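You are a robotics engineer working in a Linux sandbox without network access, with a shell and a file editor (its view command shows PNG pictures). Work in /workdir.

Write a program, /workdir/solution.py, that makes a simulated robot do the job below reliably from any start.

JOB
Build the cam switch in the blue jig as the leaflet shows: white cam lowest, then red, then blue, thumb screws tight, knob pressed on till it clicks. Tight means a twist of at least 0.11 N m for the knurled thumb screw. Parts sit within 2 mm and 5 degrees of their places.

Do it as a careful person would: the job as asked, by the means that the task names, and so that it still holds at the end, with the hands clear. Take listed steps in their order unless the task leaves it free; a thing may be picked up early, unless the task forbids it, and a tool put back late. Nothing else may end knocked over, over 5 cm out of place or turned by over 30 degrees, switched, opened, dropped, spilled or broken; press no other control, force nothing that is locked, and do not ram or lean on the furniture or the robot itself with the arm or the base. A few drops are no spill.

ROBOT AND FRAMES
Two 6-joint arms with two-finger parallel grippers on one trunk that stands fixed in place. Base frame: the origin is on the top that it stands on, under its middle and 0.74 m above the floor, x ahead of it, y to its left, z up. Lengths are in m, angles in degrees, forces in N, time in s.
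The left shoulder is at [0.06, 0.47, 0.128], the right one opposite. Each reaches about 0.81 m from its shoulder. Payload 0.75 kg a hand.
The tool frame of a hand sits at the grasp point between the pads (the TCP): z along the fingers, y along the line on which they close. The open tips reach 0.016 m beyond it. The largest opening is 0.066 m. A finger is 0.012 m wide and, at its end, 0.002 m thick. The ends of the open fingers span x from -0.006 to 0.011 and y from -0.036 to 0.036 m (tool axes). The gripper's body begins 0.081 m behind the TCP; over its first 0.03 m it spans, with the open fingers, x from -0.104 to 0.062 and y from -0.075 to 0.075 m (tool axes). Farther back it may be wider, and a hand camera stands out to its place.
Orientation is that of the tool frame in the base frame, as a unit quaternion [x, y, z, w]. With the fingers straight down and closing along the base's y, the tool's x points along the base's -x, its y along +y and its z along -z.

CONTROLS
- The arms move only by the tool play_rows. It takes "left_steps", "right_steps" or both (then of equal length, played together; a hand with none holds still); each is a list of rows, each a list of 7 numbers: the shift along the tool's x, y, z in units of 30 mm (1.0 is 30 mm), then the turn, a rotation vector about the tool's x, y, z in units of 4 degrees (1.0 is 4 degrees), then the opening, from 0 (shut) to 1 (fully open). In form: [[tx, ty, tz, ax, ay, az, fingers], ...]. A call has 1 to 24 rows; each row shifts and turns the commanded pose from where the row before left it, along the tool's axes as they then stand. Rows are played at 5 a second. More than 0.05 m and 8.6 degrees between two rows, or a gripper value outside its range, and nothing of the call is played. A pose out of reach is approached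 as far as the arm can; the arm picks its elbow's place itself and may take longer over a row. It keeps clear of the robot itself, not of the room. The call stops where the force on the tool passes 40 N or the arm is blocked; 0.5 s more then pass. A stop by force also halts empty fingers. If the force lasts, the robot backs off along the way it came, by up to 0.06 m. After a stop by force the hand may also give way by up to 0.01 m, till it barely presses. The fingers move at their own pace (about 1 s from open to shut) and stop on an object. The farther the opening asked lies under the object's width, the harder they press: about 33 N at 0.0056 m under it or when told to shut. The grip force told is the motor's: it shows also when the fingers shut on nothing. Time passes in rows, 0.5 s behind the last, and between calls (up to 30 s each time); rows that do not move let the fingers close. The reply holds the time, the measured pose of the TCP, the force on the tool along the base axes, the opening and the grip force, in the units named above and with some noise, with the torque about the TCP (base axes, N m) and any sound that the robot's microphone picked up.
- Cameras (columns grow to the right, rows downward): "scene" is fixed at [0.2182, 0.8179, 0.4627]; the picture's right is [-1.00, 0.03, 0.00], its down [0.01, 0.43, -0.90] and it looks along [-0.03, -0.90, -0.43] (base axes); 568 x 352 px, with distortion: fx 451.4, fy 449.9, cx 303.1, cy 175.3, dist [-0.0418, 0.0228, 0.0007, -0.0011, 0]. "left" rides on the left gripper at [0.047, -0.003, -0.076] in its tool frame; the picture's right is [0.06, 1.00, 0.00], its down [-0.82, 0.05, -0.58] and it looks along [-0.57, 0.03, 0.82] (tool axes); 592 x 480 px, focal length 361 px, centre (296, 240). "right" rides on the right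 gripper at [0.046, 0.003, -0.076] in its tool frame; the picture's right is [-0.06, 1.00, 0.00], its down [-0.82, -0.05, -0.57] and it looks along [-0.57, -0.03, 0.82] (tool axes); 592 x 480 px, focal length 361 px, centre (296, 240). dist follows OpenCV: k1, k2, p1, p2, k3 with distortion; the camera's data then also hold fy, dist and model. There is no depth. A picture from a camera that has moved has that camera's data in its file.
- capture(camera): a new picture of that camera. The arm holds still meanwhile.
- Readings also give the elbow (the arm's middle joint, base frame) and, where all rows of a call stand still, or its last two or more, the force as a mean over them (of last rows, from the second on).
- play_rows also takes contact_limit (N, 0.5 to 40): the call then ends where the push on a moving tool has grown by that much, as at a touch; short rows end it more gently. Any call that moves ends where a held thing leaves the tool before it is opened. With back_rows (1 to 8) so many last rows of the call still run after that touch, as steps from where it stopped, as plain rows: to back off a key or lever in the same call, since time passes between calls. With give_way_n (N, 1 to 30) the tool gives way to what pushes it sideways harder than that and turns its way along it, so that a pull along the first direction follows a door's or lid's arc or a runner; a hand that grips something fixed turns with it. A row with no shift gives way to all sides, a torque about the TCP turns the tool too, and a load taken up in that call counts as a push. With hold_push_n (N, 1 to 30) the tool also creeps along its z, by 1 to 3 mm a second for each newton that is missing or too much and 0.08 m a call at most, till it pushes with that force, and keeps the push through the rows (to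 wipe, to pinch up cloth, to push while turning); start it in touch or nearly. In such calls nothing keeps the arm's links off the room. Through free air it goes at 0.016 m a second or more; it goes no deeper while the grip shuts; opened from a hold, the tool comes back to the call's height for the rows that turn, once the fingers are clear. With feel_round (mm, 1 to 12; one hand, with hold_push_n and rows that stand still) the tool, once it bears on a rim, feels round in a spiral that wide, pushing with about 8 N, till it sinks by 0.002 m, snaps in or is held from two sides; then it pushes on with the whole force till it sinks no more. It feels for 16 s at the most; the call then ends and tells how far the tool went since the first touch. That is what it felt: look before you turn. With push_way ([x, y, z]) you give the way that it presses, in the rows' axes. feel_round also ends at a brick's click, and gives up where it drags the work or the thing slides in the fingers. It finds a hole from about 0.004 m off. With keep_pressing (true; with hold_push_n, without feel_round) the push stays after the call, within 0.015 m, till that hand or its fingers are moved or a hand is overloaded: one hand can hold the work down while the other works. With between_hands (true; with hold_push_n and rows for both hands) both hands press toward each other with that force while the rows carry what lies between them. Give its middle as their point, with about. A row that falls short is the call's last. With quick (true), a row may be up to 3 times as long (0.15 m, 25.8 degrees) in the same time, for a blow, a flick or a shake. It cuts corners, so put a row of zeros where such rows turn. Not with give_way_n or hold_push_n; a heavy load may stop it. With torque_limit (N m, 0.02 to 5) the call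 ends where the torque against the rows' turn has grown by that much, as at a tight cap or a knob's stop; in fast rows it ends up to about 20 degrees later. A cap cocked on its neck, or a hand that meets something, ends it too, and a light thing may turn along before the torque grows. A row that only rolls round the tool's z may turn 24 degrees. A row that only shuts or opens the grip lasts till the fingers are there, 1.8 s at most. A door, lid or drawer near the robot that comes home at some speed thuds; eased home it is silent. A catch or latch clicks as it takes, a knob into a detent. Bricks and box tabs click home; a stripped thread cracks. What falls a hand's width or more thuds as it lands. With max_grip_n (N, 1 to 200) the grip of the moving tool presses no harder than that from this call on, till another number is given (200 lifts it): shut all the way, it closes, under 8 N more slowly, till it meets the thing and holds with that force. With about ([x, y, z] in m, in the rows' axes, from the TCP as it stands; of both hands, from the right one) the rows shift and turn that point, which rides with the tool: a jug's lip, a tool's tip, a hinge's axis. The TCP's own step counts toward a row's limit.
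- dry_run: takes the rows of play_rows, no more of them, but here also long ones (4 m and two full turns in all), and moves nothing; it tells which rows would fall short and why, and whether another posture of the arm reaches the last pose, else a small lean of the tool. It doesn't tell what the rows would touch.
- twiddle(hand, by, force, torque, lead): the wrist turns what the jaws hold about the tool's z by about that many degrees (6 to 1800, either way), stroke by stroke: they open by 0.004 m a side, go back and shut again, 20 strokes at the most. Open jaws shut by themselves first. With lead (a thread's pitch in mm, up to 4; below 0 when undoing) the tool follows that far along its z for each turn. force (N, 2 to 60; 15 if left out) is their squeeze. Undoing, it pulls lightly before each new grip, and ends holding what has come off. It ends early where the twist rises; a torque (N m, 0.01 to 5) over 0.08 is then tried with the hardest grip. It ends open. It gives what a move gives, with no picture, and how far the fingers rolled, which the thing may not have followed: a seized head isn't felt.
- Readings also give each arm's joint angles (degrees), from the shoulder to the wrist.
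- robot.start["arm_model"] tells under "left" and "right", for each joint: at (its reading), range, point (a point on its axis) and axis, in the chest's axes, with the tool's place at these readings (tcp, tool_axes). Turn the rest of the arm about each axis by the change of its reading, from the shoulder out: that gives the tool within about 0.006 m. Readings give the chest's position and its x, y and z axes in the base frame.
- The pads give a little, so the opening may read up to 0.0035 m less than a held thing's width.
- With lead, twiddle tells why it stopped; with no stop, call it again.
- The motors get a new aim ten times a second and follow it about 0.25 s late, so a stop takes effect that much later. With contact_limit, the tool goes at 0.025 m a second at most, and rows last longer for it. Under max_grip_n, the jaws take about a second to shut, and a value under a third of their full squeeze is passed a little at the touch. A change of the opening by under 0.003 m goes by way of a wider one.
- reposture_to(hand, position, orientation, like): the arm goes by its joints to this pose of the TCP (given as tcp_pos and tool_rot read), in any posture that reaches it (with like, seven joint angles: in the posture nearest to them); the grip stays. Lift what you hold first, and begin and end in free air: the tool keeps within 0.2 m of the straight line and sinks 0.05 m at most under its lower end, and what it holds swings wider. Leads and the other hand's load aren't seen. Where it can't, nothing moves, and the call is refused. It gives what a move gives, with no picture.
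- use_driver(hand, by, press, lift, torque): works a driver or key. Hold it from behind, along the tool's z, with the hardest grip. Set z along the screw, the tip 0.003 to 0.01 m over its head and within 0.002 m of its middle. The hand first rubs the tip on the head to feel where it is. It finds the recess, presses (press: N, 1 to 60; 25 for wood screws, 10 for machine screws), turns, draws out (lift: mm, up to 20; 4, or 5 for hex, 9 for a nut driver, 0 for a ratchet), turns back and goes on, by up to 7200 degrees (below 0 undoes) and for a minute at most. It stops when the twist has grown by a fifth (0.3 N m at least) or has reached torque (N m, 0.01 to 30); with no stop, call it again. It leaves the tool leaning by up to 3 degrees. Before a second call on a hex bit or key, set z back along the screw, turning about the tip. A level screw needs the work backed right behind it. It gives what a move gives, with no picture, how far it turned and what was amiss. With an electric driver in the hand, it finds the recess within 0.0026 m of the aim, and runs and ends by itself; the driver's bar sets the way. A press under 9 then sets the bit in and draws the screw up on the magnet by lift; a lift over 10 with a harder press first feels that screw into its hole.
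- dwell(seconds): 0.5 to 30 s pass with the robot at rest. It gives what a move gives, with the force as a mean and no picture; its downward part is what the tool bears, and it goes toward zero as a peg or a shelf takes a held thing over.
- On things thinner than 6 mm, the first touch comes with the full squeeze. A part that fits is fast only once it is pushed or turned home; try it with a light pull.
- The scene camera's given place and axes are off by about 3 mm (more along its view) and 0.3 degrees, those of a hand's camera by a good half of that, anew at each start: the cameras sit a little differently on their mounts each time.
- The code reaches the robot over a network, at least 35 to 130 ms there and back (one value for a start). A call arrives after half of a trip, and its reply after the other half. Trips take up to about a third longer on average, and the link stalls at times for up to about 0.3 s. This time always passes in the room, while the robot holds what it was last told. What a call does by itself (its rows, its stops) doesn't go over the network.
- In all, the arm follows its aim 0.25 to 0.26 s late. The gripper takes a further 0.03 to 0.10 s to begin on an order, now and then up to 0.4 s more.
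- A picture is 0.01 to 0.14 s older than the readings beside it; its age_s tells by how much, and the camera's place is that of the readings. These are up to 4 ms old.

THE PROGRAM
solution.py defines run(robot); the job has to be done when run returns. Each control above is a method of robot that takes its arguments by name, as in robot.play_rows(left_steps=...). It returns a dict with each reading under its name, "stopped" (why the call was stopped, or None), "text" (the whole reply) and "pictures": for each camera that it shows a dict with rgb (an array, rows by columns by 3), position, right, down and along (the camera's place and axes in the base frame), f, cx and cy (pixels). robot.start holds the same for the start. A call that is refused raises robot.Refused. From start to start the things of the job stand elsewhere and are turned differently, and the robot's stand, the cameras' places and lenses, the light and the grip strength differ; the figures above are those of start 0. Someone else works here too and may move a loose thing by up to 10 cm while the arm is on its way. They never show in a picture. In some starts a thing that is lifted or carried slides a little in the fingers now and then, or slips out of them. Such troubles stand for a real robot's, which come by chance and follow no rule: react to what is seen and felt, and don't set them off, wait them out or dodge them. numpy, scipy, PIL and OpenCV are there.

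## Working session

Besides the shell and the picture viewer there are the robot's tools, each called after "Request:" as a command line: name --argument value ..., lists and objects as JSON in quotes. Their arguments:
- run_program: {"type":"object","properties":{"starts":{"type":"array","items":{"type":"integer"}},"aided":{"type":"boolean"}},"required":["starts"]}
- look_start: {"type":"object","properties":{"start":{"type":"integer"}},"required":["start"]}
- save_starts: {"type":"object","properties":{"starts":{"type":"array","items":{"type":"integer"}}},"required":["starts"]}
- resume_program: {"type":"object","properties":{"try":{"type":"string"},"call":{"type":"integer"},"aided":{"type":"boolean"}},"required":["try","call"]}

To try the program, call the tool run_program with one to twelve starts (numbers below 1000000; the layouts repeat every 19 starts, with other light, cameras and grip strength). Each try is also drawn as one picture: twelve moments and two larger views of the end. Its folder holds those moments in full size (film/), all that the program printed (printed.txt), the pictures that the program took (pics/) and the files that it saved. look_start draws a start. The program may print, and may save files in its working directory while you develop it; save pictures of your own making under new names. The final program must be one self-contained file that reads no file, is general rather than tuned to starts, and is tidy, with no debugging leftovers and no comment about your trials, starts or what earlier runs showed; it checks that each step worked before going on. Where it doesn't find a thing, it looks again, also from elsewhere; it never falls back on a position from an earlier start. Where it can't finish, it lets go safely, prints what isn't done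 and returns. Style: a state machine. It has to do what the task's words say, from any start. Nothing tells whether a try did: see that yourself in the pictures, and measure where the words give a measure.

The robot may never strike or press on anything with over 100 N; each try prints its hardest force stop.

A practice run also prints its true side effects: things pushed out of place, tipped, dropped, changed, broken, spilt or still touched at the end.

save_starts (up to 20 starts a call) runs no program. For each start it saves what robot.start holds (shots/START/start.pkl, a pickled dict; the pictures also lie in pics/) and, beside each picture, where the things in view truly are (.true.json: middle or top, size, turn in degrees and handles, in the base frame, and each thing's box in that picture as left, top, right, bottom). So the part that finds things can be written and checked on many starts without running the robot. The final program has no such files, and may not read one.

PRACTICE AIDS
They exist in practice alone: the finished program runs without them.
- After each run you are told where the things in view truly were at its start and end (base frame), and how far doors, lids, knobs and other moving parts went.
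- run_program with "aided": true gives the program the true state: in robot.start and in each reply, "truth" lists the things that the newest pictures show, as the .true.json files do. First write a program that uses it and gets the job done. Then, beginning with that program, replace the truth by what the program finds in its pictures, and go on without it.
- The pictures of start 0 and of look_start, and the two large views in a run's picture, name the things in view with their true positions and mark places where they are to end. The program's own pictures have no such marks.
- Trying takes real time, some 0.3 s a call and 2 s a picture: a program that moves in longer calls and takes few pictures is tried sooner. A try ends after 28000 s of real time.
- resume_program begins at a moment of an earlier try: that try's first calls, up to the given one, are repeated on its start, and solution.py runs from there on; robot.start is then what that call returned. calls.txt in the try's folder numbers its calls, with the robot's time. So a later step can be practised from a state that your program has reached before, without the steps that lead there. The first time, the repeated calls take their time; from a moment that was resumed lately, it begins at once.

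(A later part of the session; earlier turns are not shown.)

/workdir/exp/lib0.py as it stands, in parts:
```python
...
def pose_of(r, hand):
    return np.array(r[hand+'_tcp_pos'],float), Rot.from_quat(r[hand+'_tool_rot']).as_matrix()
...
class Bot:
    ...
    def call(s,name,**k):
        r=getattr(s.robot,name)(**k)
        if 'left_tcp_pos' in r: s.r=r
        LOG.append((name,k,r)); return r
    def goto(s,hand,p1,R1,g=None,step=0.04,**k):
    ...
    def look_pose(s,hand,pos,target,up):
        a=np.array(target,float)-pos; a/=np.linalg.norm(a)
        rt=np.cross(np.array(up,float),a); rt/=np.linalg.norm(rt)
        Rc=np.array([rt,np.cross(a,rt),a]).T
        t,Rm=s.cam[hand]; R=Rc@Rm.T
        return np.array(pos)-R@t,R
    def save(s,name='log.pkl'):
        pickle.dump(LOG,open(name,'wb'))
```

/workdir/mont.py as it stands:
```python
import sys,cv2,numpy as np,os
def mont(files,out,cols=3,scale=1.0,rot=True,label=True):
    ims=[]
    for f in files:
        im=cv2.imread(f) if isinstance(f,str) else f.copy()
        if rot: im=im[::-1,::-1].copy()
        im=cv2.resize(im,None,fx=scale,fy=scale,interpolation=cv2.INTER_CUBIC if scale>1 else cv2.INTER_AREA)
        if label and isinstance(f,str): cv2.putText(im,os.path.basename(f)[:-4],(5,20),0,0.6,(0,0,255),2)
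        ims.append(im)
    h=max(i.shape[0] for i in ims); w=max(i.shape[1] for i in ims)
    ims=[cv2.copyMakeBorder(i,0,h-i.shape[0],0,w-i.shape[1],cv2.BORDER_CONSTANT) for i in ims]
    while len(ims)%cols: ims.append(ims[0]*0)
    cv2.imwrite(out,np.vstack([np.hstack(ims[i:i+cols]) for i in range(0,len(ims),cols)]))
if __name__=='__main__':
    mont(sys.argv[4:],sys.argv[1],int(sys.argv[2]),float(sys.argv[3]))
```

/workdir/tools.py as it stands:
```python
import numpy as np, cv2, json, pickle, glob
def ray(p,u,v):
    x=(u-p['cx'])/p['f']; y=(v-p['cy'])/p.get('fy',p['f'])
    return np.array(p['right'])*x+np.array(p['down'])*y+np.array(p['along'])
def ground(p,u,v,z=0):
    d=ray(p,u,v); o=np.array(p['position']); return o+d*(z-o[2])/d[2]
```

View /workdir/v/a.png

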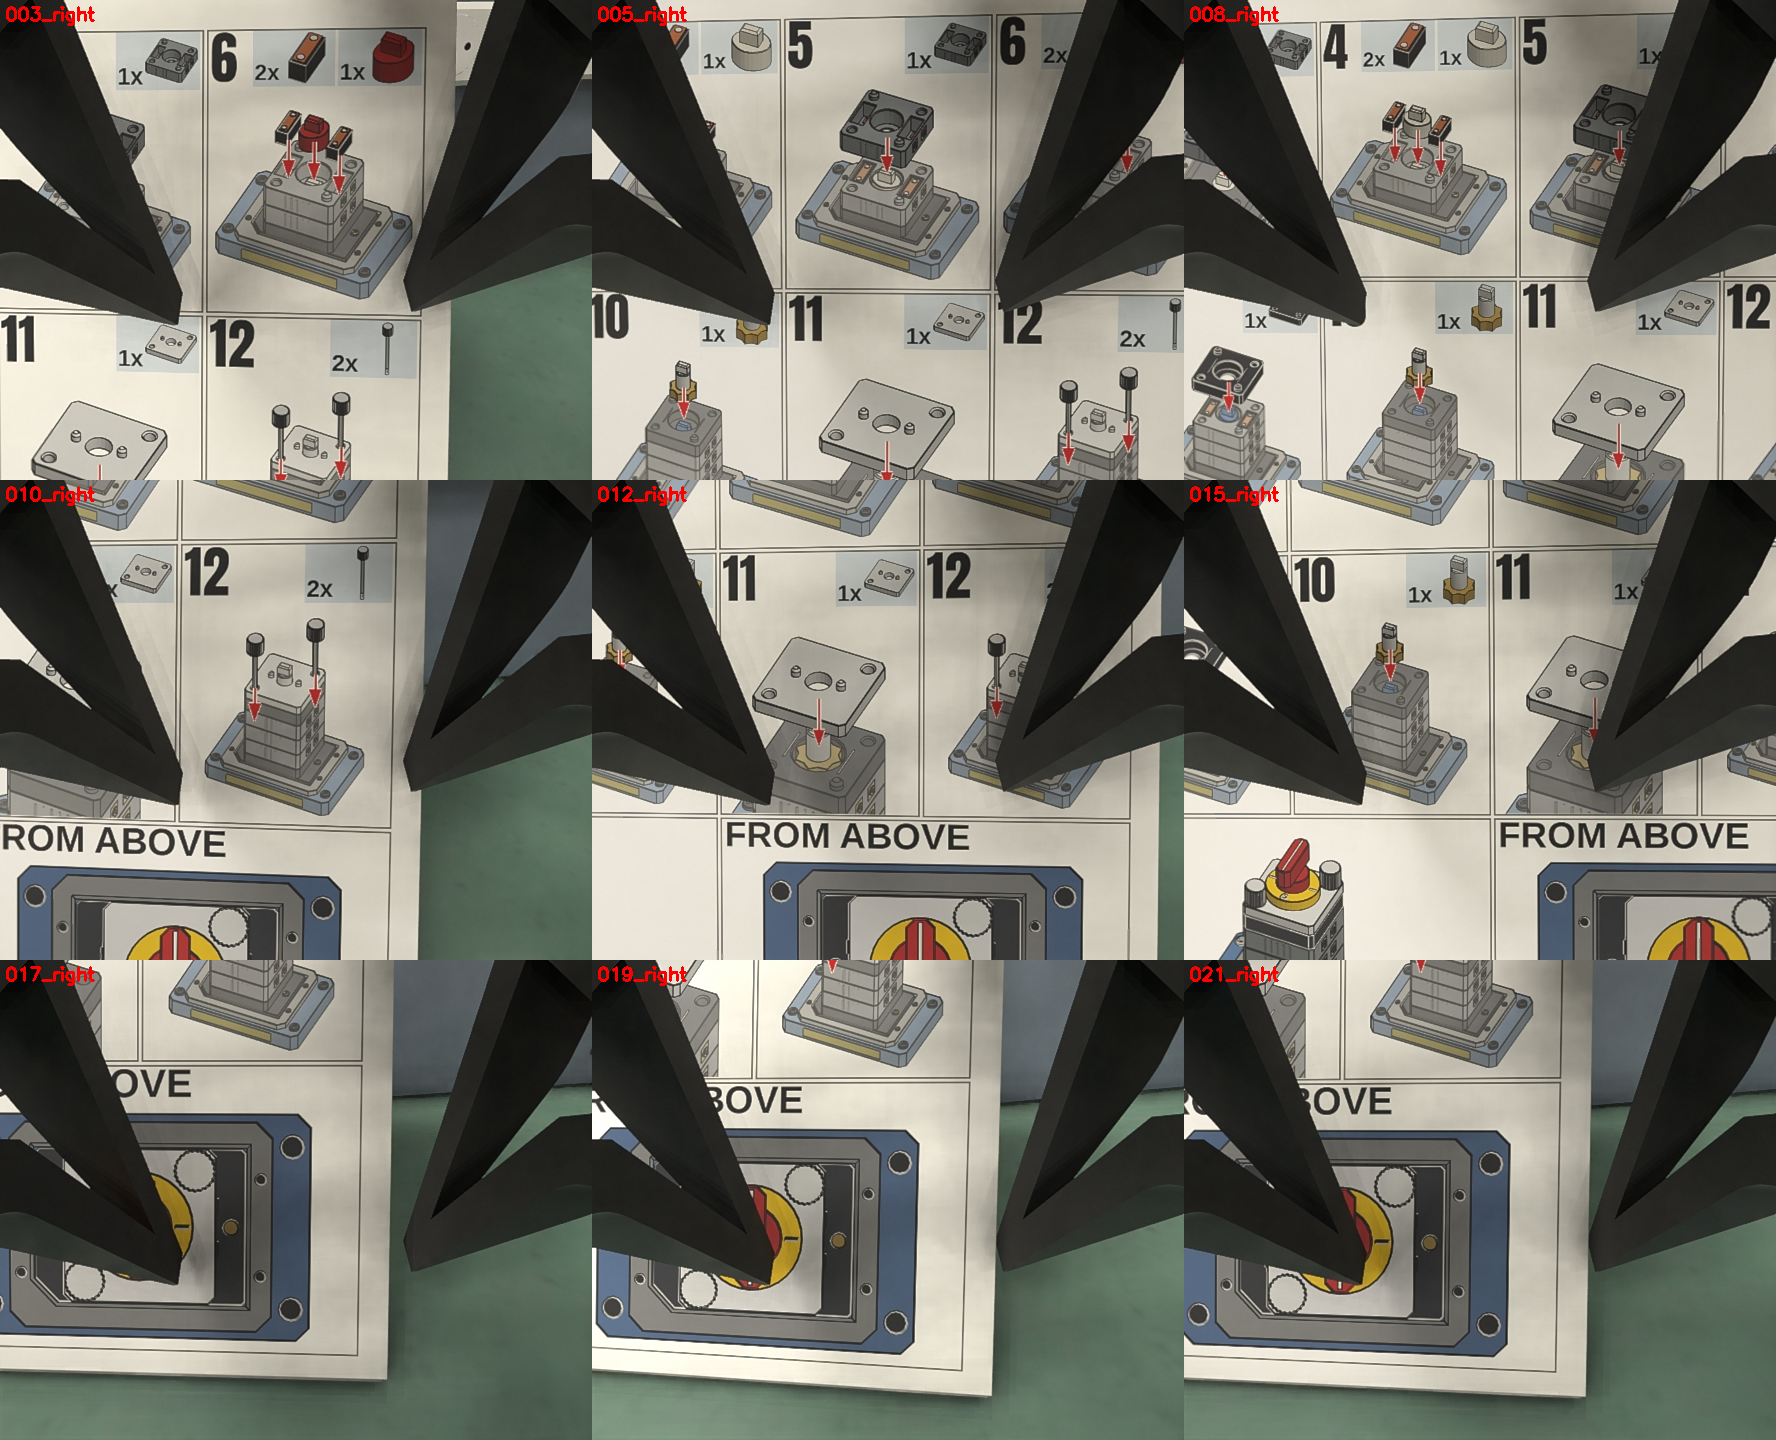

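View /workdir/v/b.png

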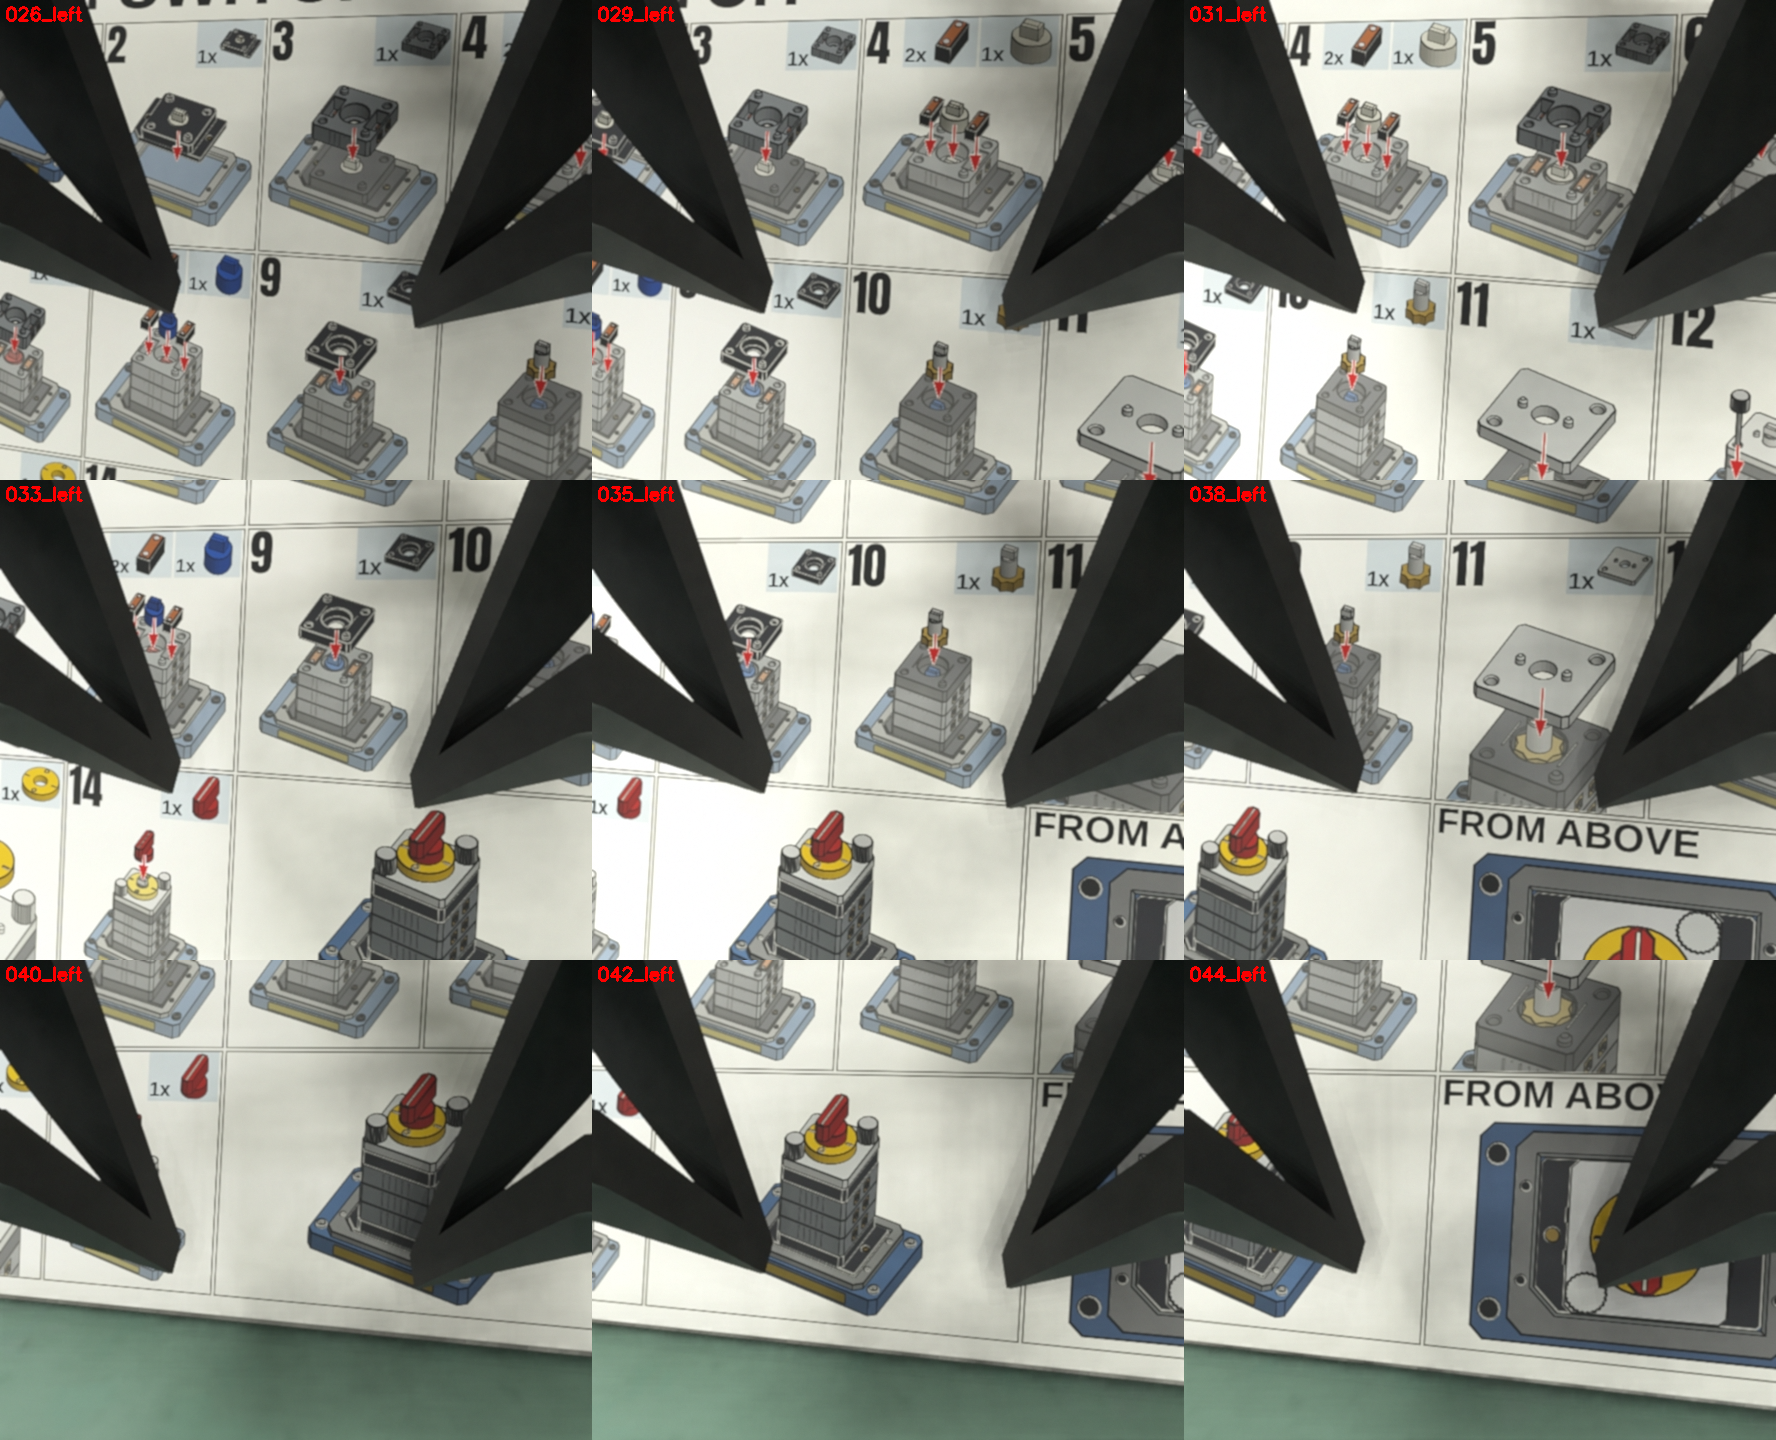

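View /workdir/runs/004_start10/film.png

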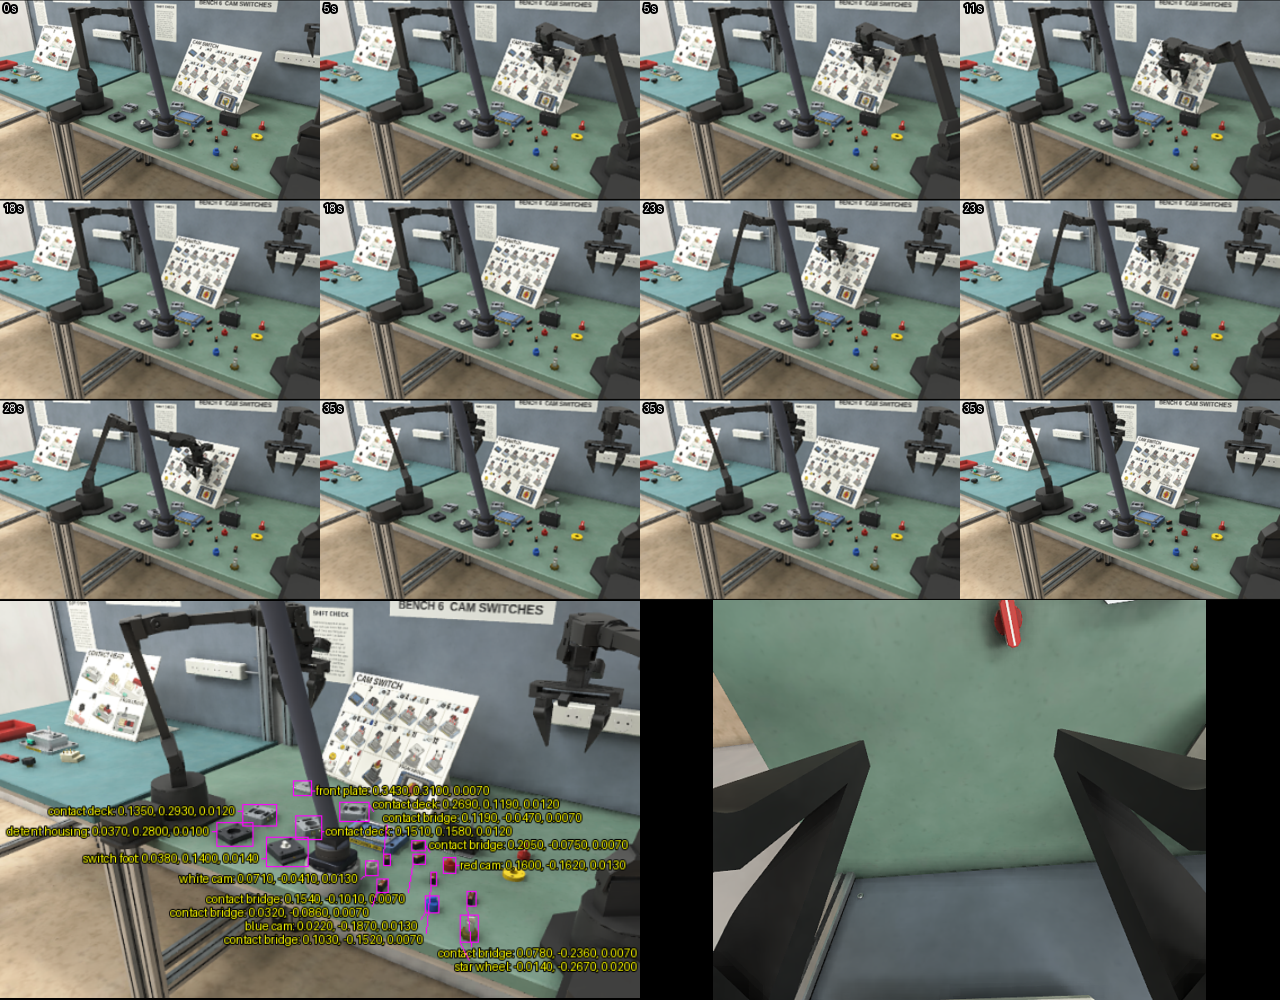

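```bash
cd /workdir; cat >> exp/lib0.py <<'EOF'

L1=np.hypot(0.05955,0.3); A1=np.arctan2(0.05955,0.3); L2=0.3; L3=0.1998
def rz(a): c,s=np.cos(a),np.sin(a); return np.array([[c,-s,0],[s,c,0],[0,0,1.]])
def ry(a): c,s=np.cos(a),np.sin(a); return np.array([[c,0,s],[0,1.,0],[-s,0,c]])
def rx(a): c,s=np.cos(a),np.sin(a); return np.array([[1.,0,0],[0,c,-s],[0,s,c]])
SH={'left':np.array([0.06,0.47,0.128]),'right':np.array([0.06,-0.47,0.128])}
SG={'left':np.array([-1,1,1,-1,1,-1.]),'right':np.ones(6)}
def fk(hand,q):
    R=rz(q[0]); p=SH[hand]+R@ry(q[1]+A1)[:,2]*L1
    R=R@ry(q[1]+q[2]); p=p+R[:,2]*L2
    R=R@rz(q[3])@ry(q[4])@rz(q[5])
    return p+R[:,2]*L3,R
def ik(hand,p,R):
    w=p-R[:,2]*L3-SH[hand]; q0=np.arctan2(w[1],w[0]); r=np.hypot(w[0],w[1]); d=np.linalg.norm(w)
    c=(d*d-L1*L1-L2*L2)/(2*L1*L2)
    if abs(c)>1: return None
    e=np.arccos(c); a=np.arctan2(r,w[2])-np.arctan2(L2*np.sin(e),L1+L2*np.cos(e))
    q1=a-A1; q2=e+A1
    M=(rz(q0)@ry(q1+q2)).T@R
    return np.array([q0,q1,q2,np.arctan2(M[1,2],M[0,2]),np.arccos(np.clip(M[2,2],-1,1)),np.arctan2(M[2,1],-M[2,0])])
def joints(r,hand):
    return np.radians(np.array(r[hand+'_joint angles'])[[0,1,3,4,5,6]])*SG[hand]
EOF
python3 - <<'EOF'
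import sys; sys.path.insert(0,'exp')
from lib0 import *
L=pickle.load(open('runs/004_start10/log.pkl','rb'))
for n,k,r in L[::3]:
    if n!='play_rows': continue
    for h in ('left','right'):
        p,R=pose_of(r,h); q=joints(r,h); p2,R2=fk(h,q)
        print(h,np.round((p2-p)*1e3,1),np.round(np.degrees(Rot.from_matrix(R2@R.T).as_rotvec()),2),np.round(np.degrees(ik(h,p,R)-q),2))
EOF
```

```text
left [-0.2 -0.1 -0.1] [-0.01  0.11 -0.11] [ 0.01 -0.04  0.02  0.01 -0.09 -0.1 ]
right [-0.2  0.1  0.2] [0.02 0.04 0.01] [-0.01 -0.01  0.05 -0.04 -0.06 -0.02]
left [-0.2 -0.  -0.5] [-0.01  0.11 -0.11] [-0.   -0.04 -0.06  0.01 -0.01 -0.11]
right [-0.5  0.2 -0.7] [0.01 0.06 0.08] [-0.04  0.04 -0.18 -0.06  0.12 -0.  ]
left [-0.1 -0.  -0.4] [-0.01  0.11 -0.11] [-0.   -0.06 -0.02  0.01 -0.03 -0.11]
right [ 0.1  0.1 -0.2] [-0.06  0.09  0.04] [ 0.02 -0.09  0.14 -0.07 -0.1   0.12]
left [-0.1 -0.  -0.3] [-0.01  0.11  0.01] [-0.   -0.05 -0.01  0.01 -0.05  0.  ]
right [ 0.  -0.3 -0.7] [-0.11  0.06 -0.04] [ 0.01 -0.09  0.02 -0.01 -0.06 -0.  ]
left [-0.2 -0.2 -0.5] [ 0.06  0.03 -0.09] [ 0.04 -0.03 -0.04 -0.01  0.02 -0.05]
right [-0.2 -0.  -0. ] [-0.12  0.02  0.09] [-0.08 -0.03  0.03  0.09 -0.08  0.02]
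left [-0.2  0.2  0.3] [ 0.    0.08 -0.06] [-0.03  0.05  0.02  0.12 -0.1  -0.17]
right [ 0.1 -0.3  0.3] [-0.06  0.05  0.09] [ 0.06 -0.04  0.09  0.02 -0.13  0.15]
left [0.1 0.  0.4] [-0.03 -0.08 -0.07] [-0.01  0.07 -0.03 -0.03  0.06 -0.05]
right [ 0.2 -0.2  0.3] [-0.01 -0.03  0.09] [ 0.03  0.    0.05  0.02 -0.03  0.12]
left [0.  0.4 0.2] [ 0.11  0.04 -0.07] [-0.02 -0.03  0.06 -0.06 -0.13 -0.09]
right [ 0.2  0.3 -0. ] [0.07 0.03 0.09] [ 0.02 -0.05  0.04 -0.08  0.03  0.11]
```

```bash
cd /workdir; python3 -c "
from tools import *
s=pickle.load(open('shots/10/start.pkl','rb')); p=s['pictures']['scene']
for uv,z in [((456,240),.008),((464,224),.01),((335,206),.015),((400,180),.1),((421,183),.1)]: print(ground(p,*uv,z))
s=pickle.load(open('shots/0/start.pkl','rb')); p=s['pictures']['scene']
for uv,z in [((341,195),.015)]: print(ground(p,*uv,z))
"
cat > exp/e3.py <<'EOF'
def view(b,hand,c,tilt,yaw,dist):
    t=np.radians(tilt); y=np.radians(yaw)+np.arctan2(c[1]-SH[hand][1],c[0]-SH[hand][0])
    h=np.array([np.cos(y),np.sin(y),0]); a=h*np.sin(t)-np.array([0,0,np.cos(t)])
    up=h*np.cos(t)+np.array([0,0,np.sin(t)])
    rt=np.cross(up,a); aim=np.array(c)+up*dist*0.18
    return b.look_pose(hand,aim-a*dist,aim,up)
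def run(robot):
    b=Bot(robot); hand='right'
    if robot.start['right_tcp_pos'][0]>0.39:
        T=[((0.087,-0.296,0.015),.135),((-0.022,-0.256,0.01),.135),((0.296,-0.182,0.015),.135),((0.183,-0.086,0.02),.135),((0.12,0.0,0.015),.16)]
    else:
        T=[((-0.014,-0.267,0.025),.13),((0.022,-0.187,0.018),.125),((0.078,-0.236,0.01),.125),((0.16,-0.162,0.018),.125),((0.071,-0.041,0.018),.125),((0.187,-0.262,0.005),.125),((0.265,-0.245,0.02),.125),((0.228,-0.155,0.09),.13),((0.19,0.014,0.015),.16)]
    for c,d in T:
        for tilt,yaw in ((5,0),(35,-40),(35,40),(62,0)):
            p,R=view(b,hand,c,tilt,yaw,d)
            q=ik(hand,p,R)
            if q is None or q[4]>np.radians(124) or q[2]<np.radians(16): print('skip',c,tilt,yaw); continue
            if abs(p[0]-b.cmd[hand][0][0])+abs(p[1]-b.cmd[hand][0][1])>0.05 and tilt==5:
                pp=b.cmd[hand][0].copy(); pp[2]=max(pp[2],0.14); b.goto(hand,pp,b.cmd[hand][1]); pp=p.copy(); pp[2]=max(pp[2],0.14); b.goto(hand,pp,R)
            b.goto(hand,p,R)
            b.call('capture',camera=hand)
    b.save()
EOF
cat exp/lib0.py exp/e3.py > solution.py
```

```text
[ 0.19818209 -0.27115623  0.008     ]
[ 0.27171139 -0.26705888  0.01      ]
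[0.18403863 0.01041713 0.015     ]
[ 0.22662336 -0.12733498  0.1       ]
[ 0.23640269 -0.17187756  0.1       ]
[ 0.1144549 -0.0146951  0.015    ]
```

```bash
cd /workdir; sed -i 's/(0.187,-0.262,0.005)/(0.198,-0.271,0.005)/; s/(0.265,-0.245,0.02)/(0.272,-0.267,0.02)/; s/(0.228,-0.155,0.09)/(0.231,-0.15,0.09)/; s/(0.12,0.0,0.015)/(0.114,-0.014,0.015)/' exp/e3.py; cat exp/lib0.py exp/e3.py > solution.py
```

```text
(no output)
```

Request:
run_program --starts '[0,10]' --aided true

```text
start 0: the program ran to its end; ended at 55 s after 50 calls; force stops 1, the hardest at 40 N; side effects: none; picture: runs/005_start0/film.png
truly, at the start (base frame, m): switch foot middle [0.183, -0.086, 0.014], turned 89.0 degrees; contact deck middle [0.175, -0.185, 0.012], turned 73.0 degrees; white cam middle [0.254, 0.0, 0.013], turned 81.0 degrees; contact bridge middle [0.204, -0.018, 0.007], turned 70.0 degrees; contact bridge middle [0.262, 0.074, 0.007], turned 55.0 degrees; contact deck middle [0.087, -0.296, 0.012], turned 94.0 degrees; red cam middle [0.303, 0.023, 0.013], turned 92.0 degrees; contact bridge middle [0.199, 0.116, 0.007], turned 118.0 degrees; contact bridge middle [0.186, 0.174, 0.007], turned 83.0 degrees; contact deck middle [0.001, -0.157, 0.012], turned 82.0 degrees; blue cam middle [0.313, 0.126, 0.013], turned -177.0 degrees; contact bridge middle [0.142, 0.166, 0.007], turned 109.0 degrees; contact bridge middle [0.153, 0.248, 0.007], turned 54.0 degrees; detent housing middle [0.296, -0.182, 0.01], turned 75.0 degrees; star wheel middle [0.295, 0.268, 0.02], turned 87.0 degrees; front plate middle [-0.022, -0.256, 0.007], turned 86.0 degrees
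truly, at the end (base frame, m): switch foot middle [0.18, -0.085, 0.014], turned 75.0 degrees; contact deck middle [0.175, -0.185, 0.012], turned 73.0 degrees; white cam middle [0.254, 0.0, 0.013], turned 81.0 degrees; contact bridge middle [0.204, -0.018, 0.007], turned 70.0 degrees; contact bridge middle [0.262, 0.074, 0.007], turned 55.0 degrees; contact deck middle [0.087, -0.296, 0.012], turned 94.0 degrees; red cam middle [0.303, 0.023, 0.013], turned 92.0 degrees; contact bridge middle [0.199, 0.116, 0.007], turned 118.0 degrees; contact bridge middle [0.186, 0.174, 0.007], turned 83.0 degrees; contact deck middle [0.001, -0.157, 0.012], turned 82.0 degrees; blue cam middle [0.313, 0.126, 0.013], turned -177.0 degrees; contact bridge middle [0.142, 0.166, 0.007], turned 109.0 degrees; contact bridge middle [0.153, 0.248, 0.007], turned 54.0 degrees; detent housing middle [0.296, -0.182, 0.01], turned 75.0 degrees; star wheel middle [0.295, 0.268, 0.02], turned 87.0 degrees; front plate middle [-0.022, -0.256, 0.007], turned 86.0 degrees
deg [-16.86  -3.97  26.  ] F [4.4, 7.6, 2.6] J [70.1, 6.1, 0.0, 122.5, -14.4, 37.2, -2.3]
right goto [ 0.2753 -0.2072  0.14  ] err mm [-74.9  99.4 -25.5] deg [-17.7   -3.64  26.06] F [0.1, 0.9, -6.0] J [73.8, 1.2, 0.0, 112.6, -12.2, 53.2, -2.9]
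right hand out of reach, approached as far as the arm can row 7 (row 7: the arm would meet the robot's body; short by 0.014 m and 5.0 degrees)
right goto [ 0.1873 -0.0727  0.14  ] err mm [-93.5  26.2 -46.1] deg [-4.84 -8.11 22.98] F [0.2, -17.0, -1.7] J [90.2, 40.1, 0.0, 61.8, -11.0, 111.5, -7.2]
right hand out of reach, approached as far as the arm can row 1 (row 1: the arm would meet the robot's body; short by 0.032 m and 0.0 degrees)
right goto [ 0.1873 -0.0727  0.0679] err mm [-93.1  26.9  23.4] deg [-4.91 -8.02 22.96] F [-0.4, -6.1, 2.1] J [90.2, 40.4, 0.0, 61.7, -11.0, 111.2, -7.2]
right goto [ 0.173  -0.0923  0.0685] err mm [-83.5  23.2  15.8] deg [-5.73 -7.76 23.13] F [-0.7, 13.5, -1.5] J [90.1, 16.0, 0.0, 97.3, -9.3, 71.1, 34.6]
right goto [ 0.1875 -0.097   0.0685] err mm [-83.9  27.7  17. ] deg [-5.6  -7.82 21.75] F [-0.1, 6.6, -3.8] J [88.2, 15.8, 0.0, 97.4, -9.5, 70.8, -45.8]
right goto [ 0.1731 -0.117   0.0579] err mm [-72.6  25.3  21.1] deg [-5.6  -7.79 23.17] F [0.8, 10.9, -0.8] J [86.0, -1.4, 0.0, 125.4, -7.4, 32.8, -9.3]
right goto [ 0.1731 -0.117   0.14  ] err mm [-84.9  25.7  14.3] deg [-5.99 -8.11 23.32] F [0.9, 0.8, -6.6] J [88.5, -7.9, 0.0, 116.6, -7.0, 48.7, -8.9]
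right hand out of reach, approached as far as the arm can row 5 (row 5: the arm would meet the robot's body; short by 0.012 m and 5.0 degrees)
right goto [0.1159 0.0022 0.14  ] err mm [-80.2 -46.4  11.1] deg [22.45 -8.23 19.83] F [2.5, -12.1, -3.3] J [97.9, 19.0, 0.0, 79.8, -9.8, 88.7, -5.5]
right hand out of reach, approached as far as the arm can row 1 (row 1: the arm would meet the robot's body; short by 0.025 m and 0.0 degrees)
right goto [0.1159 0.0022 0.0882] err mm [-80.2 -45.9  62.4] deg [22.45 -8.23 19.83] F [1.1, -8.6, -2.0] J [97.9, 19.2, 0.0, 79.6, -9.8, 88.7, -5.6]
right goto [ 0.0976 -0.0294  0.0866] err mm [-67.7 -45.   44.6] deg [21.82 -8.11 19.73] F [-1.4, 12.4, -0.2] J [98.0, -2.7, 0.0, 115.4, -10.1, 45.9, 37.0]
right goto [ 0.1263 -0.0328  0.0866] err mm [-69.6 -39.9  46.3] deg [21.27 -8.27 20.07] F [-1.3, 0.6, -4.7] J [93.3, -2.9, 0.0, 115.2, -7.9, 45.9, -49.3]
right goto [ 0.1078 -0.0662  0.0686] err mm [-55.5 -28.3  39.3] deg [20.32 -9.64 22.16] F [-0.7, 10.4, -0.9] J [89.7, -11.7, 0.0, 141.3, 42.8, 3.9, -63.6]

start 10: the program ran to its end; ended at 103 s after 86 calls; force stops 0; side effects: none; picture: runs/005_start10/film.png
truly, at the start (base frame, m): switch foot middle [0.038, 0.14, 0.014], turned -113.0 degrees; contact deck middle [0.151, 0.158, 0.012], turned -120.0 degrees; white cam middle [0.071, -0.041, 0.013], turned -39.0 degrees; contact bridge middle [0.205, -0.075, 0.007], turned -114.0 degrees; contact bridge middle [0.154, -0.101, 0.007], turned -110.0 degrees; contact deck middle [0.135, 0.293, 0.012], turned -85.0 degrees; red cam middle [0.16, -0.162, 0.013], turned -143.0 degrees; contact bridge middle [0.119, -0.047, 0.007], turned -56.0 degrees; contact bridge middle [0.032, -0.086, 0.007], turned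 -85.0 degrees; contact deck middle [0.269, 0.119, 0.012], turned -70.0 degrees; blue cam middle [0.022, -0.187, 0.013], turned -53.0 degrees; contact bridge middle [0.078, -0.236, 0.007], turned -81.0 degrees; contact bridge middle [0.103, -0.152, 0.007], turned -66.0 degrees; detent housing middle [0.037, 0.28, 0.01], turned -102.0 degrees; star wheel middle [-0.014, -0.267, 0.02], turned -67.0 degrees; front plate middle [0.343, 0.31, 0.007], turned -90.0 degrees
truly, at the end (base frame, m): switch foot middle [0.038, 0.14, 0.014], turned -113.0 degrees; contact deck middle [0.151, 0.158, 0.012], turned -120.0 degrees; white cam middle [0.071, -0.041, 0.013], turned -39.0 degrees; contact bridge middle [0.205, -0.075, 0.007], turned -114.0 degrees; contact bridge middle [0.154, -0.101, 0.007], turned -110.0 degrees; contact deck middle [0.135, 0.293, 0.012], turned -85.0 degrees; red cam middle [0.16, -0.162, 0.013], turned -143.0 degrees; contact bridge middle [0.119, -0.047, 0.007], turned -56.0 degrees; contact bridge middle [0.032, -0.086, 0.007], turned -85.0 degrees; contact deck middle [0.269, 0.119, 0.012], turned -70.0 degrees; blue cam middle [0.022, -0.187, 0.013], turned -53.0 degrees; contact bridge middle [0.078, -0.236, 0.007], turned -81.0 degrees; contact bridge middle [0.103, -0.152, 0.007], turned -66.0 degrees; detent housing middle [0.037, 0.28, 0.01], turned -102.0 degrees; star wheel middle [-0.014, -0.267, 0.02], turned -67.0 degrees; front plate middle [0.343, 0.31, 0.007], turned -90.0 degrees
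[ 1.48 -0.44 -0.53] F [3.2, 5.9, -1.4] J [52.9, -16.5, 0.0, 136.8, 0.4, 58.4, -45.4]
right goto [ 0.1844 -0.2912  0.0366] err mm [ 3.2 -1.2 38.1] deg [ 1.65 -0.43 -0.6 ] F [5.7, 4.4, 0.9] J [53.1, -37.4, 0.0, 157.9, 2.6, 31.1, -6.8]
right goto [ 0.1844 -0.2912  0.14  ] err mm [-0.4 -7.4 29.9] deg [ 1.34 -0.22 -0.4 ] F [1.1, 2.1, -5.0] J [52.7, -47.6, 0.0, 143.0, 1.8, 56.5, -6.1]
right goto [ 0.2817 -0.2581  0.14  ] err mm [-0.9 -6.4 38. ] deg [ 1.7  -0.46 -0.03] F [-7.1, -6.1, -2.2] J [42.7, 8.6, 0.0, 93.4, 0.4, 106.6, -4.6]
right goto [ 0.2817 -0.2581  0.0576] err mm [ 1.4 -1.5 42.4] deg [ 2.01 -0.84  0.04] F [0.0, 0.3, 6.4] J [43.0, 13.9, 0.0, 101.6, 0.4, 92.6, -4.5]
right goto [ 0.2646 -0.2678  0.0592] err mm [ 3.  -3.3 35.8] deg [ 1.27  0.24 -0.49] F [7.3, 6.3, -0.5] J [43.0, -7.7, 0.0, 125.2, 1.3, 61.8, 35.6]
right goto [ 0.2715 -0.2744  0.0592] err mm [ 1.  -3.5 36.8] deg [ 1.29  0.06 -0.63] F [4.0, 3.7, -1.9] J [41.5, -8.0, 0.0, 125.4, 1.0, 61.9, -45.6]
right goto [ 0.2546 -0.2841  0.0516] err mm [ 3.9 -2.9 37.7] deg [ 1.44  0.1  -0.39] F [6.9, 4.7, -0.1] J [41.3, -26.1, 0.0, 147.8, 3.6, 30.5, -7.8]
right goto [ 0.2546 -0.2841  0.14  ] err mm [-1.1 -6.3 31.2] deg [ 1.04  0.27 -0.07] F [1.2, 1.5, -5.7] J [41.5, -34.7, 0.0, 136.3, 2.4, 51.1, -6.4]
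right goto [ 0.2377 -0.1381  0.14  ] err mm [  2.7 -10.1  39.8] deg [ 1.45 -0.94 -0.94] F [-5.3, -11.8, -2.6] J [60.8, 21.5, 0.0, 74.2, -0.2, 112.7, -3.7]
right goto [ 0.2377 -0.1381  0.1327] err mm [ 3.4 -8.1 43.5] deg [ 1.27 -0.59 -0.77] F [-2.8, -6.1, 0.7] J [60.8, 22.2, 0.0, 73.9, -0.1, 112.6, -3.8]
right goto [ 0.2223 -0.1538  0.1338] err mm [ 5.1 -5.2 37. ] deg [ 0.74 -0.02 -0.55] F [7.2, 10.8, 2.6] J [61.5, -0.5, 0.0, 101.7, 0.4, 78.3, 36.7]
right goto [ 0.2333 -0.1593  0.1338] err mm [ 2.8 -5.6 36.6] deg [ 0.82 -0.11 -0.56] F [2.7, 6.1, -0.3] J [59.8, -0.8, 0.0, 102.0, 0.3, 78.0, -45.0]
right goto [ 0.2179 -0.1752  0.1247] err mm [ 3.1 -5.5 37.6] deg [ 0.94 -0.14 -0.42] F [5.3, 9.0, 2.2] J [60.4, -20.2, 0.0, 127.9, 1.1, 44.5, -5.0]
skip (0.19, 0.014, 0.015) 5 0
right goto [0.1719 0.001  0.0865] err mm [ 5.4 -7.4 42.2] deg [ 0.87 -0.98 -0.28] F [-2.5, -11.6, -2.8] J [76.1, 24.5, 0.0, 74.7, -0.6, 79.8, 38.0]
right goto [ 0.1997 -0.0061  0.0865] err mm [ 3.1 -5.3 42.6] deg [ 0.98 -0.64 -0.35] F [-3.3, -7.6, -1.4] J [72.9, 24.8, 0.0, 74.1, -0.5, 79.9, -45.0]
right goto [ 0.1767 -0.0366  0.0685] err mm [ 5.1 -4.6 37. ] deg [ 0.26 -0.05 -0.28] F [4.3, 10.8, -2.2] J [74.0, 5.5, 0.0, 111.7, 0.5, 35.7, -4.4]
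```

```bash
cd /workdir; head -22 runs/005_start0/printed.txt | cut -c1-190; echo; head -14 runs/005_start10/printed.txt | cut -c1-190; grep -n "STOP\|reach" runs/005_start*/printed.txt | cut -c1-250
```

```text
right goto [ 0.3954 -0.4691  0.2031] err mm [0. 0. 0.] deg [0. 0. 0.] F [2.1, 0.3, 0.4] J [0.1, -3.8, 0.0, 99.2, 0.0, 85.4, 0.0]
right goto [ 0.0891 -0.2822  0.14  ] err mm [ 2.9 -2.2 -2.1] deg [-0.83 -0.76 -0.07] F [-0.4, -6.6, -3.1] J [81.1, -8.0, 0.0, 122.4, -0.9, 96.3, -3.1]
right goto [ 0.0891 -0.2822  0.0629] err mm [ 3.4 -0.   1.2] deg [-0.08 -0.72 -0.1 ] F [-0.3, 1.4, 3.6] J [81.0, 0.0, 0.0, 129.6, -0.8, 80.4, -3.0]
right goto [ 0.0781 -0.3038  0.0635] err mm [ 3.1 -0.2 -1. ] deg [-0.74 -0.54 -0.14] F [1.4, 7.0, 1.4] J [83.6, -27.1, 0.0, 149.3, -0.8, 58.6, 39.5]
right goto [ 0.0931 -0.3061  0.0635] err mm [ 2.6 -0.9 -1.5] deg [-0.57 -0.62  0.16] F [0.7, 6.0, 2.3] J [78.8, -27.5, 0.0, 149.8, -1.1, 58.2, -45.3]
right hand out of reach, approached as far as the arm can row 3 (row 3: the arm would meet the robot's body; short by 0.004 m and 6.0 degrees)
right goto [ 0.082  -0.3282  0.0529] err mm [10.  12.3  5.6] deg [-18.07  -4.14  24.98] F [2.1, 6.9, 2.1] J [75.7, -37.6, 0.0, 156.8, 2.5, 51.7, -36.2]
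right goto [ 0.082  -0.3282  0.14  ] err mm [-0.1 33.6 -3.9] deg [-18.39  -3.74  24.81] F [1.2, -0.4, -5.8] J [81.5, -39.9, 0.0, 142.1, 1.3, 69.1, -29.1]
right goto [-0.027  -0.2429  0.14  ] err mm [-22.6 -22.8 -27.2] deg [-17.6   -4.59  24.44] F [6.9, -7.1, 0.1] J [122.7, 12.6, 0.0, 109.7, -5.3, 104.9, -17.1]
right goto [-0.027  -0.2429  0.0579] err mm [ -8.7 -33.8 -12.5] deg [-15.91  -3.61  23.03] F [9.8, -0.5, 26.8] J [121.1, 17.0, 0.0, 118.1, -5.1, 90.2, -15.9]
right goto [-0.0259 -0.2672  0.0585] err mm [ -4.2 -40.  -15.6] deg [-18.33  -4.63  25.28] F [-4.2, 6.2, -1.3] J [118.5, -6.1, 0.0, 138.1, 0.4, 66.8, 18.3]
right goto [-0.0117 -0.2618  0.0585] err mm [ -7.  -37.5 -16.6] deg [-18.04  -4.41  24.62] F [1.7, -5.3, 1.4] J [115.2, -5.9, 0.0, 138.1, -0.5, 66.2, -63.8]
right goto [-0.0104 -0.2864  0.0479] err mm [  2.8 -33.5  -7.4] deg [-17.83  -4.66  25.43] F [-1.5, 6.7, 0.8] J [101.8, -29.0, 0.0, 156.6, 13.6, 48.4, -45.5]
right goto [-0.0104 -0.2864  0.14  ] err mm [-10.2  -9.2 -16.5] deg [-18.35  -4.38  24.91] F [0.3, -0.1, -5.9] J [104.3, -33.0, 0.0, 140.9, 10.9, 67.5, -37.4]
right hand out of reach, approached as far as the arm can row 11 (row 11: joint 5 at its end (1 is at the shoulder); short by 0.005 m and 1.0 degrees)
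right goto [ 0.3049 -0.1712  0.14  ] err mm [-89.8 103.7 -49.9] deg [-17.17  -3.49  25.68] F [-5.1, -17.2, -1.3] J [73.8, 50.3, 0.0, 47.8, -12.9, 125.1, -6.6]
STOPPED stopped in row 2 (right hand): the force on the tool passed its limit at 40 N (the readings are from after the stop); the commanded pose is now the measured one
right goto [ 0.3049 -0.1712  0.0629] err mm [-82.   89.8 -24.5] deg [-16.81  -3.91  26.18] F [-4.9, -14.3, -0.4] J [72.8, 50.2, 0.0, 57.9, -12.8, 114.6, -5.5]
right goto [ 0.2844 -0.1842  0.0635] err mm [-70.   82.6 -18.1] deg [-16.94  -3.6   25.86] F [4.6, 9.0, 5.9] J [73.0, 24.1, 0.0, 94.0, -11.8, 75.2, 37.2]
right goto [ 0.2961 -0.1938  0.0635] err mm [-73.6  89.9 -18.3] deg [-16.85  -3.82  25.92] F [-0.7, 2.8, -1.2] J [72.0, 24.0, 0.0, 94.2, -12.4, 74.6, -43.6]
right goto [ 0.2753 -0.2072  0.0529] err mm [-58.9  81.4 -10.8] deg [-16.86  -3.97  26.  ] F [4.4, 7.6, 2.6] J [70.1, 6.1, 0.0, 122.5, -14.4, 37.2, -2.3]
right goto [ 0.2753 -0.2072  0.14  ] err mm [-74.9  99.4 -25.5] deg [-17.7   -3.64  26.06] F [0.1, 0.9, -6.0] J [73.8, 1.2, 0.0, 112.6, -12.2, 53.2, -2.9]

right goto [ 0.3496 -0.4269  0.3125] err mm [ 0.3 -0.1  0. ] deg [-0.   -0.23  0.  ] F [3.3, -0.3, 3.5] J [8.5, -10.2, 0.0, 85.1, -0.1, 105.7, 8.5]
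right goto [-0.0184 -0.2541  0.14  ] err mm [ 3.7 -4.5 -2.3] deg [-0.67 -1.32 -0.36] F [1.8, -7.8, 0.2] J [110.1, -1.3, 0.0, 115.0, -0.7, 97.4, -2.6]
right goto [-0.0184 -0.2541  0.0677] err mm [ 3.3  1.4 -2. ] deg [ 0.09 -0.92 -0.09] F [0.4, 1.5, 4.3] J [109.8, 6.2, 0.0, 121.0, -0.8, 83.1, -2.9]
right goto [-0.017  -0.2761  0.0688] err mm [ 5.3  0.2 -3.7] deg [-0.8  -0.94 -0.08] F [-2.3, 7.7, -0.2] J [110.8, -18.4, 0.0, 142.2, -0.6, 57.5, 37.8]
right goto [-0.0056 -0.2715  0.0688] err mm [ 4.1  0.3 -3.4] deg [-0.38 -1.13 -0.01] F [-1.8, 2.7, 2.1] J [108.2, -18.6, 0.0, 142.3, -1.3, 57.1, -44.6]
right goto [-0.004  -0.2936  0.0597] err mm [ 4.6 -1.1 -3.2] deg [-0.65 -0.89 -0.18] F [-1.6, 5.5, 1.5] J [108.9, -43.0, 0.0, 163.4, -0.3, 33.6, -4.2]
right goto [-0.004  -0.2936  0.14  ] err mm [ 6.  -3.7 -8.3] deg [-1.   -1.3   0.14] F [-2.1, 1.6, -5.6] J [108.7, -52.1, 0.0, 151.2, -0.2, 55.4, -4.9]
right goto [ 0.0206 -0.1739  0.14  ] err mm [ 2.2 -4.3 -4.4] deg [-0.57 -0.7   0.16] F [1.4, -8.6, -1.6] J [97.7, 10.8, 0.0, 99.6, -0.6, 100.4, -3.2]
right hand out of reach, approached as far as the arm can row 2 (row 2: the arm would meet the robot's body; short by 0.019 m and 0.0 degrees)
right goto [ 0.0206 -0.1739  0.0556] err mm [ 1.5  1.1 44.4] deg [-0.21 -0.71 -0.01] F [-0.2, 1.2, 4.3] J [97.6, 14.1, 0.0, 102.0, -0.6, 94.3, -3.1]
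right goto [ 0.0183 -0.1934  0.0572] err mm [ 4.  -0.7 41. ] deg [-1.1  -0.97 -0.01] F [-1.2, 9.3, 0.3] J [98.3, -8.3, 0.0, 125.2, -0.8, 64.5, 37.6]
right goto [ 0.0277 -0.1918  0.0572] err mm [ 2.4 -1.7 41. ] deg [-1.11 -1.11 -0.18] F [-0.7, 3.0, -3.8] J [96.9, -8.4, 0.0, 125.3, -1.2, 64.4, -43.4]
right goto [ 0.0256 -0.2111  0.0496] err mm [ 3.4  0.6 43. ] deg [-1.   -0.86  0.38] F [-0.7, 7.7, 0.9] J [96.9, -27.5, 0.0, 147.3, -0.3, 34.5, -4.5]
right goto [ 0.0256 -0.2111  0.14  ] err mm [ 3.6 -1.2 38. ] deg [-1.51 -0.87  0.21] F [-1.1, 2.1, -4.6] J [97.0, -34.7, 0.0, 134.3, -0.2, 55.1, -4.5]
runs/005_start0/printed.txt:6:right hand out of reach, approached as far as the arm can row 3 (row 3: the arm would meet the robot's body; short by 0.004 m and 6.0 degrees)
runs/005_start0/printed.txt:15:right hand out of reach, approached as far as the arm can row 11 (row 11: joint 5 at its end (1 is at the shoulder); short by 0.005 m and 1.0 degrees)
runs/005_start0/printed.txt:17:STOPPED stopped in row 2 (right hand): the force on the tool passed its limit at 40 N (the readings are from after the stop); the commanded pose is now the measured one
runs/005_start0/printed.txt:23:right hand out of reach, approached as far as the arm can row 7 (row 7: the arm would meet the robot's body; short by 0.014 m and 5.0 degrees)
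runs/005_start0/printed.txt:25:right hand out of reach, approached as far as the arm can row 1 (row 1: the arm would meet the robot's body; short by 0.032 m and 0.0 degrees)
runs/005_start0/printed.txt:31:right hand out of reach, approached as far as the arm can row 5 (row 5: the arm would meet the robot's body; short by 0.012 m and 5.0 degrees)
runs/005_start0/printed.txt:33:right hand out of reach, approached as far as the arm can row 1 (row 1: the arm would meet the robot's body; short by 0.025 m and 0.0 degrees)
runs/005_start10/printed.txt:9:right hand out of reach, approached as far as the arm can row 2 (row 2: the arm would meet the robot's body; short by 0.019 m and 0.0 degrees)
runs/005_start10/printed.txt:27:right hand out of reach, approached as far as the arm can row 8 (row 8: joint 5 at its end (1 is at the shoulder); short by 0.006 m and 2.0 degrees)
```

```bash
cd /workdir; P=runs/005_start0/pics; python3 mont.py v/a.png 4 0.8 $(ls $P/*_right.png | grep -v 000_ | head -20); P=runs/005_start10/pics;  python3 mont.py v/b.png 6 0.55 $(ls $P/*_right.png | grep -v 000_)
```

```text
(no output)
```

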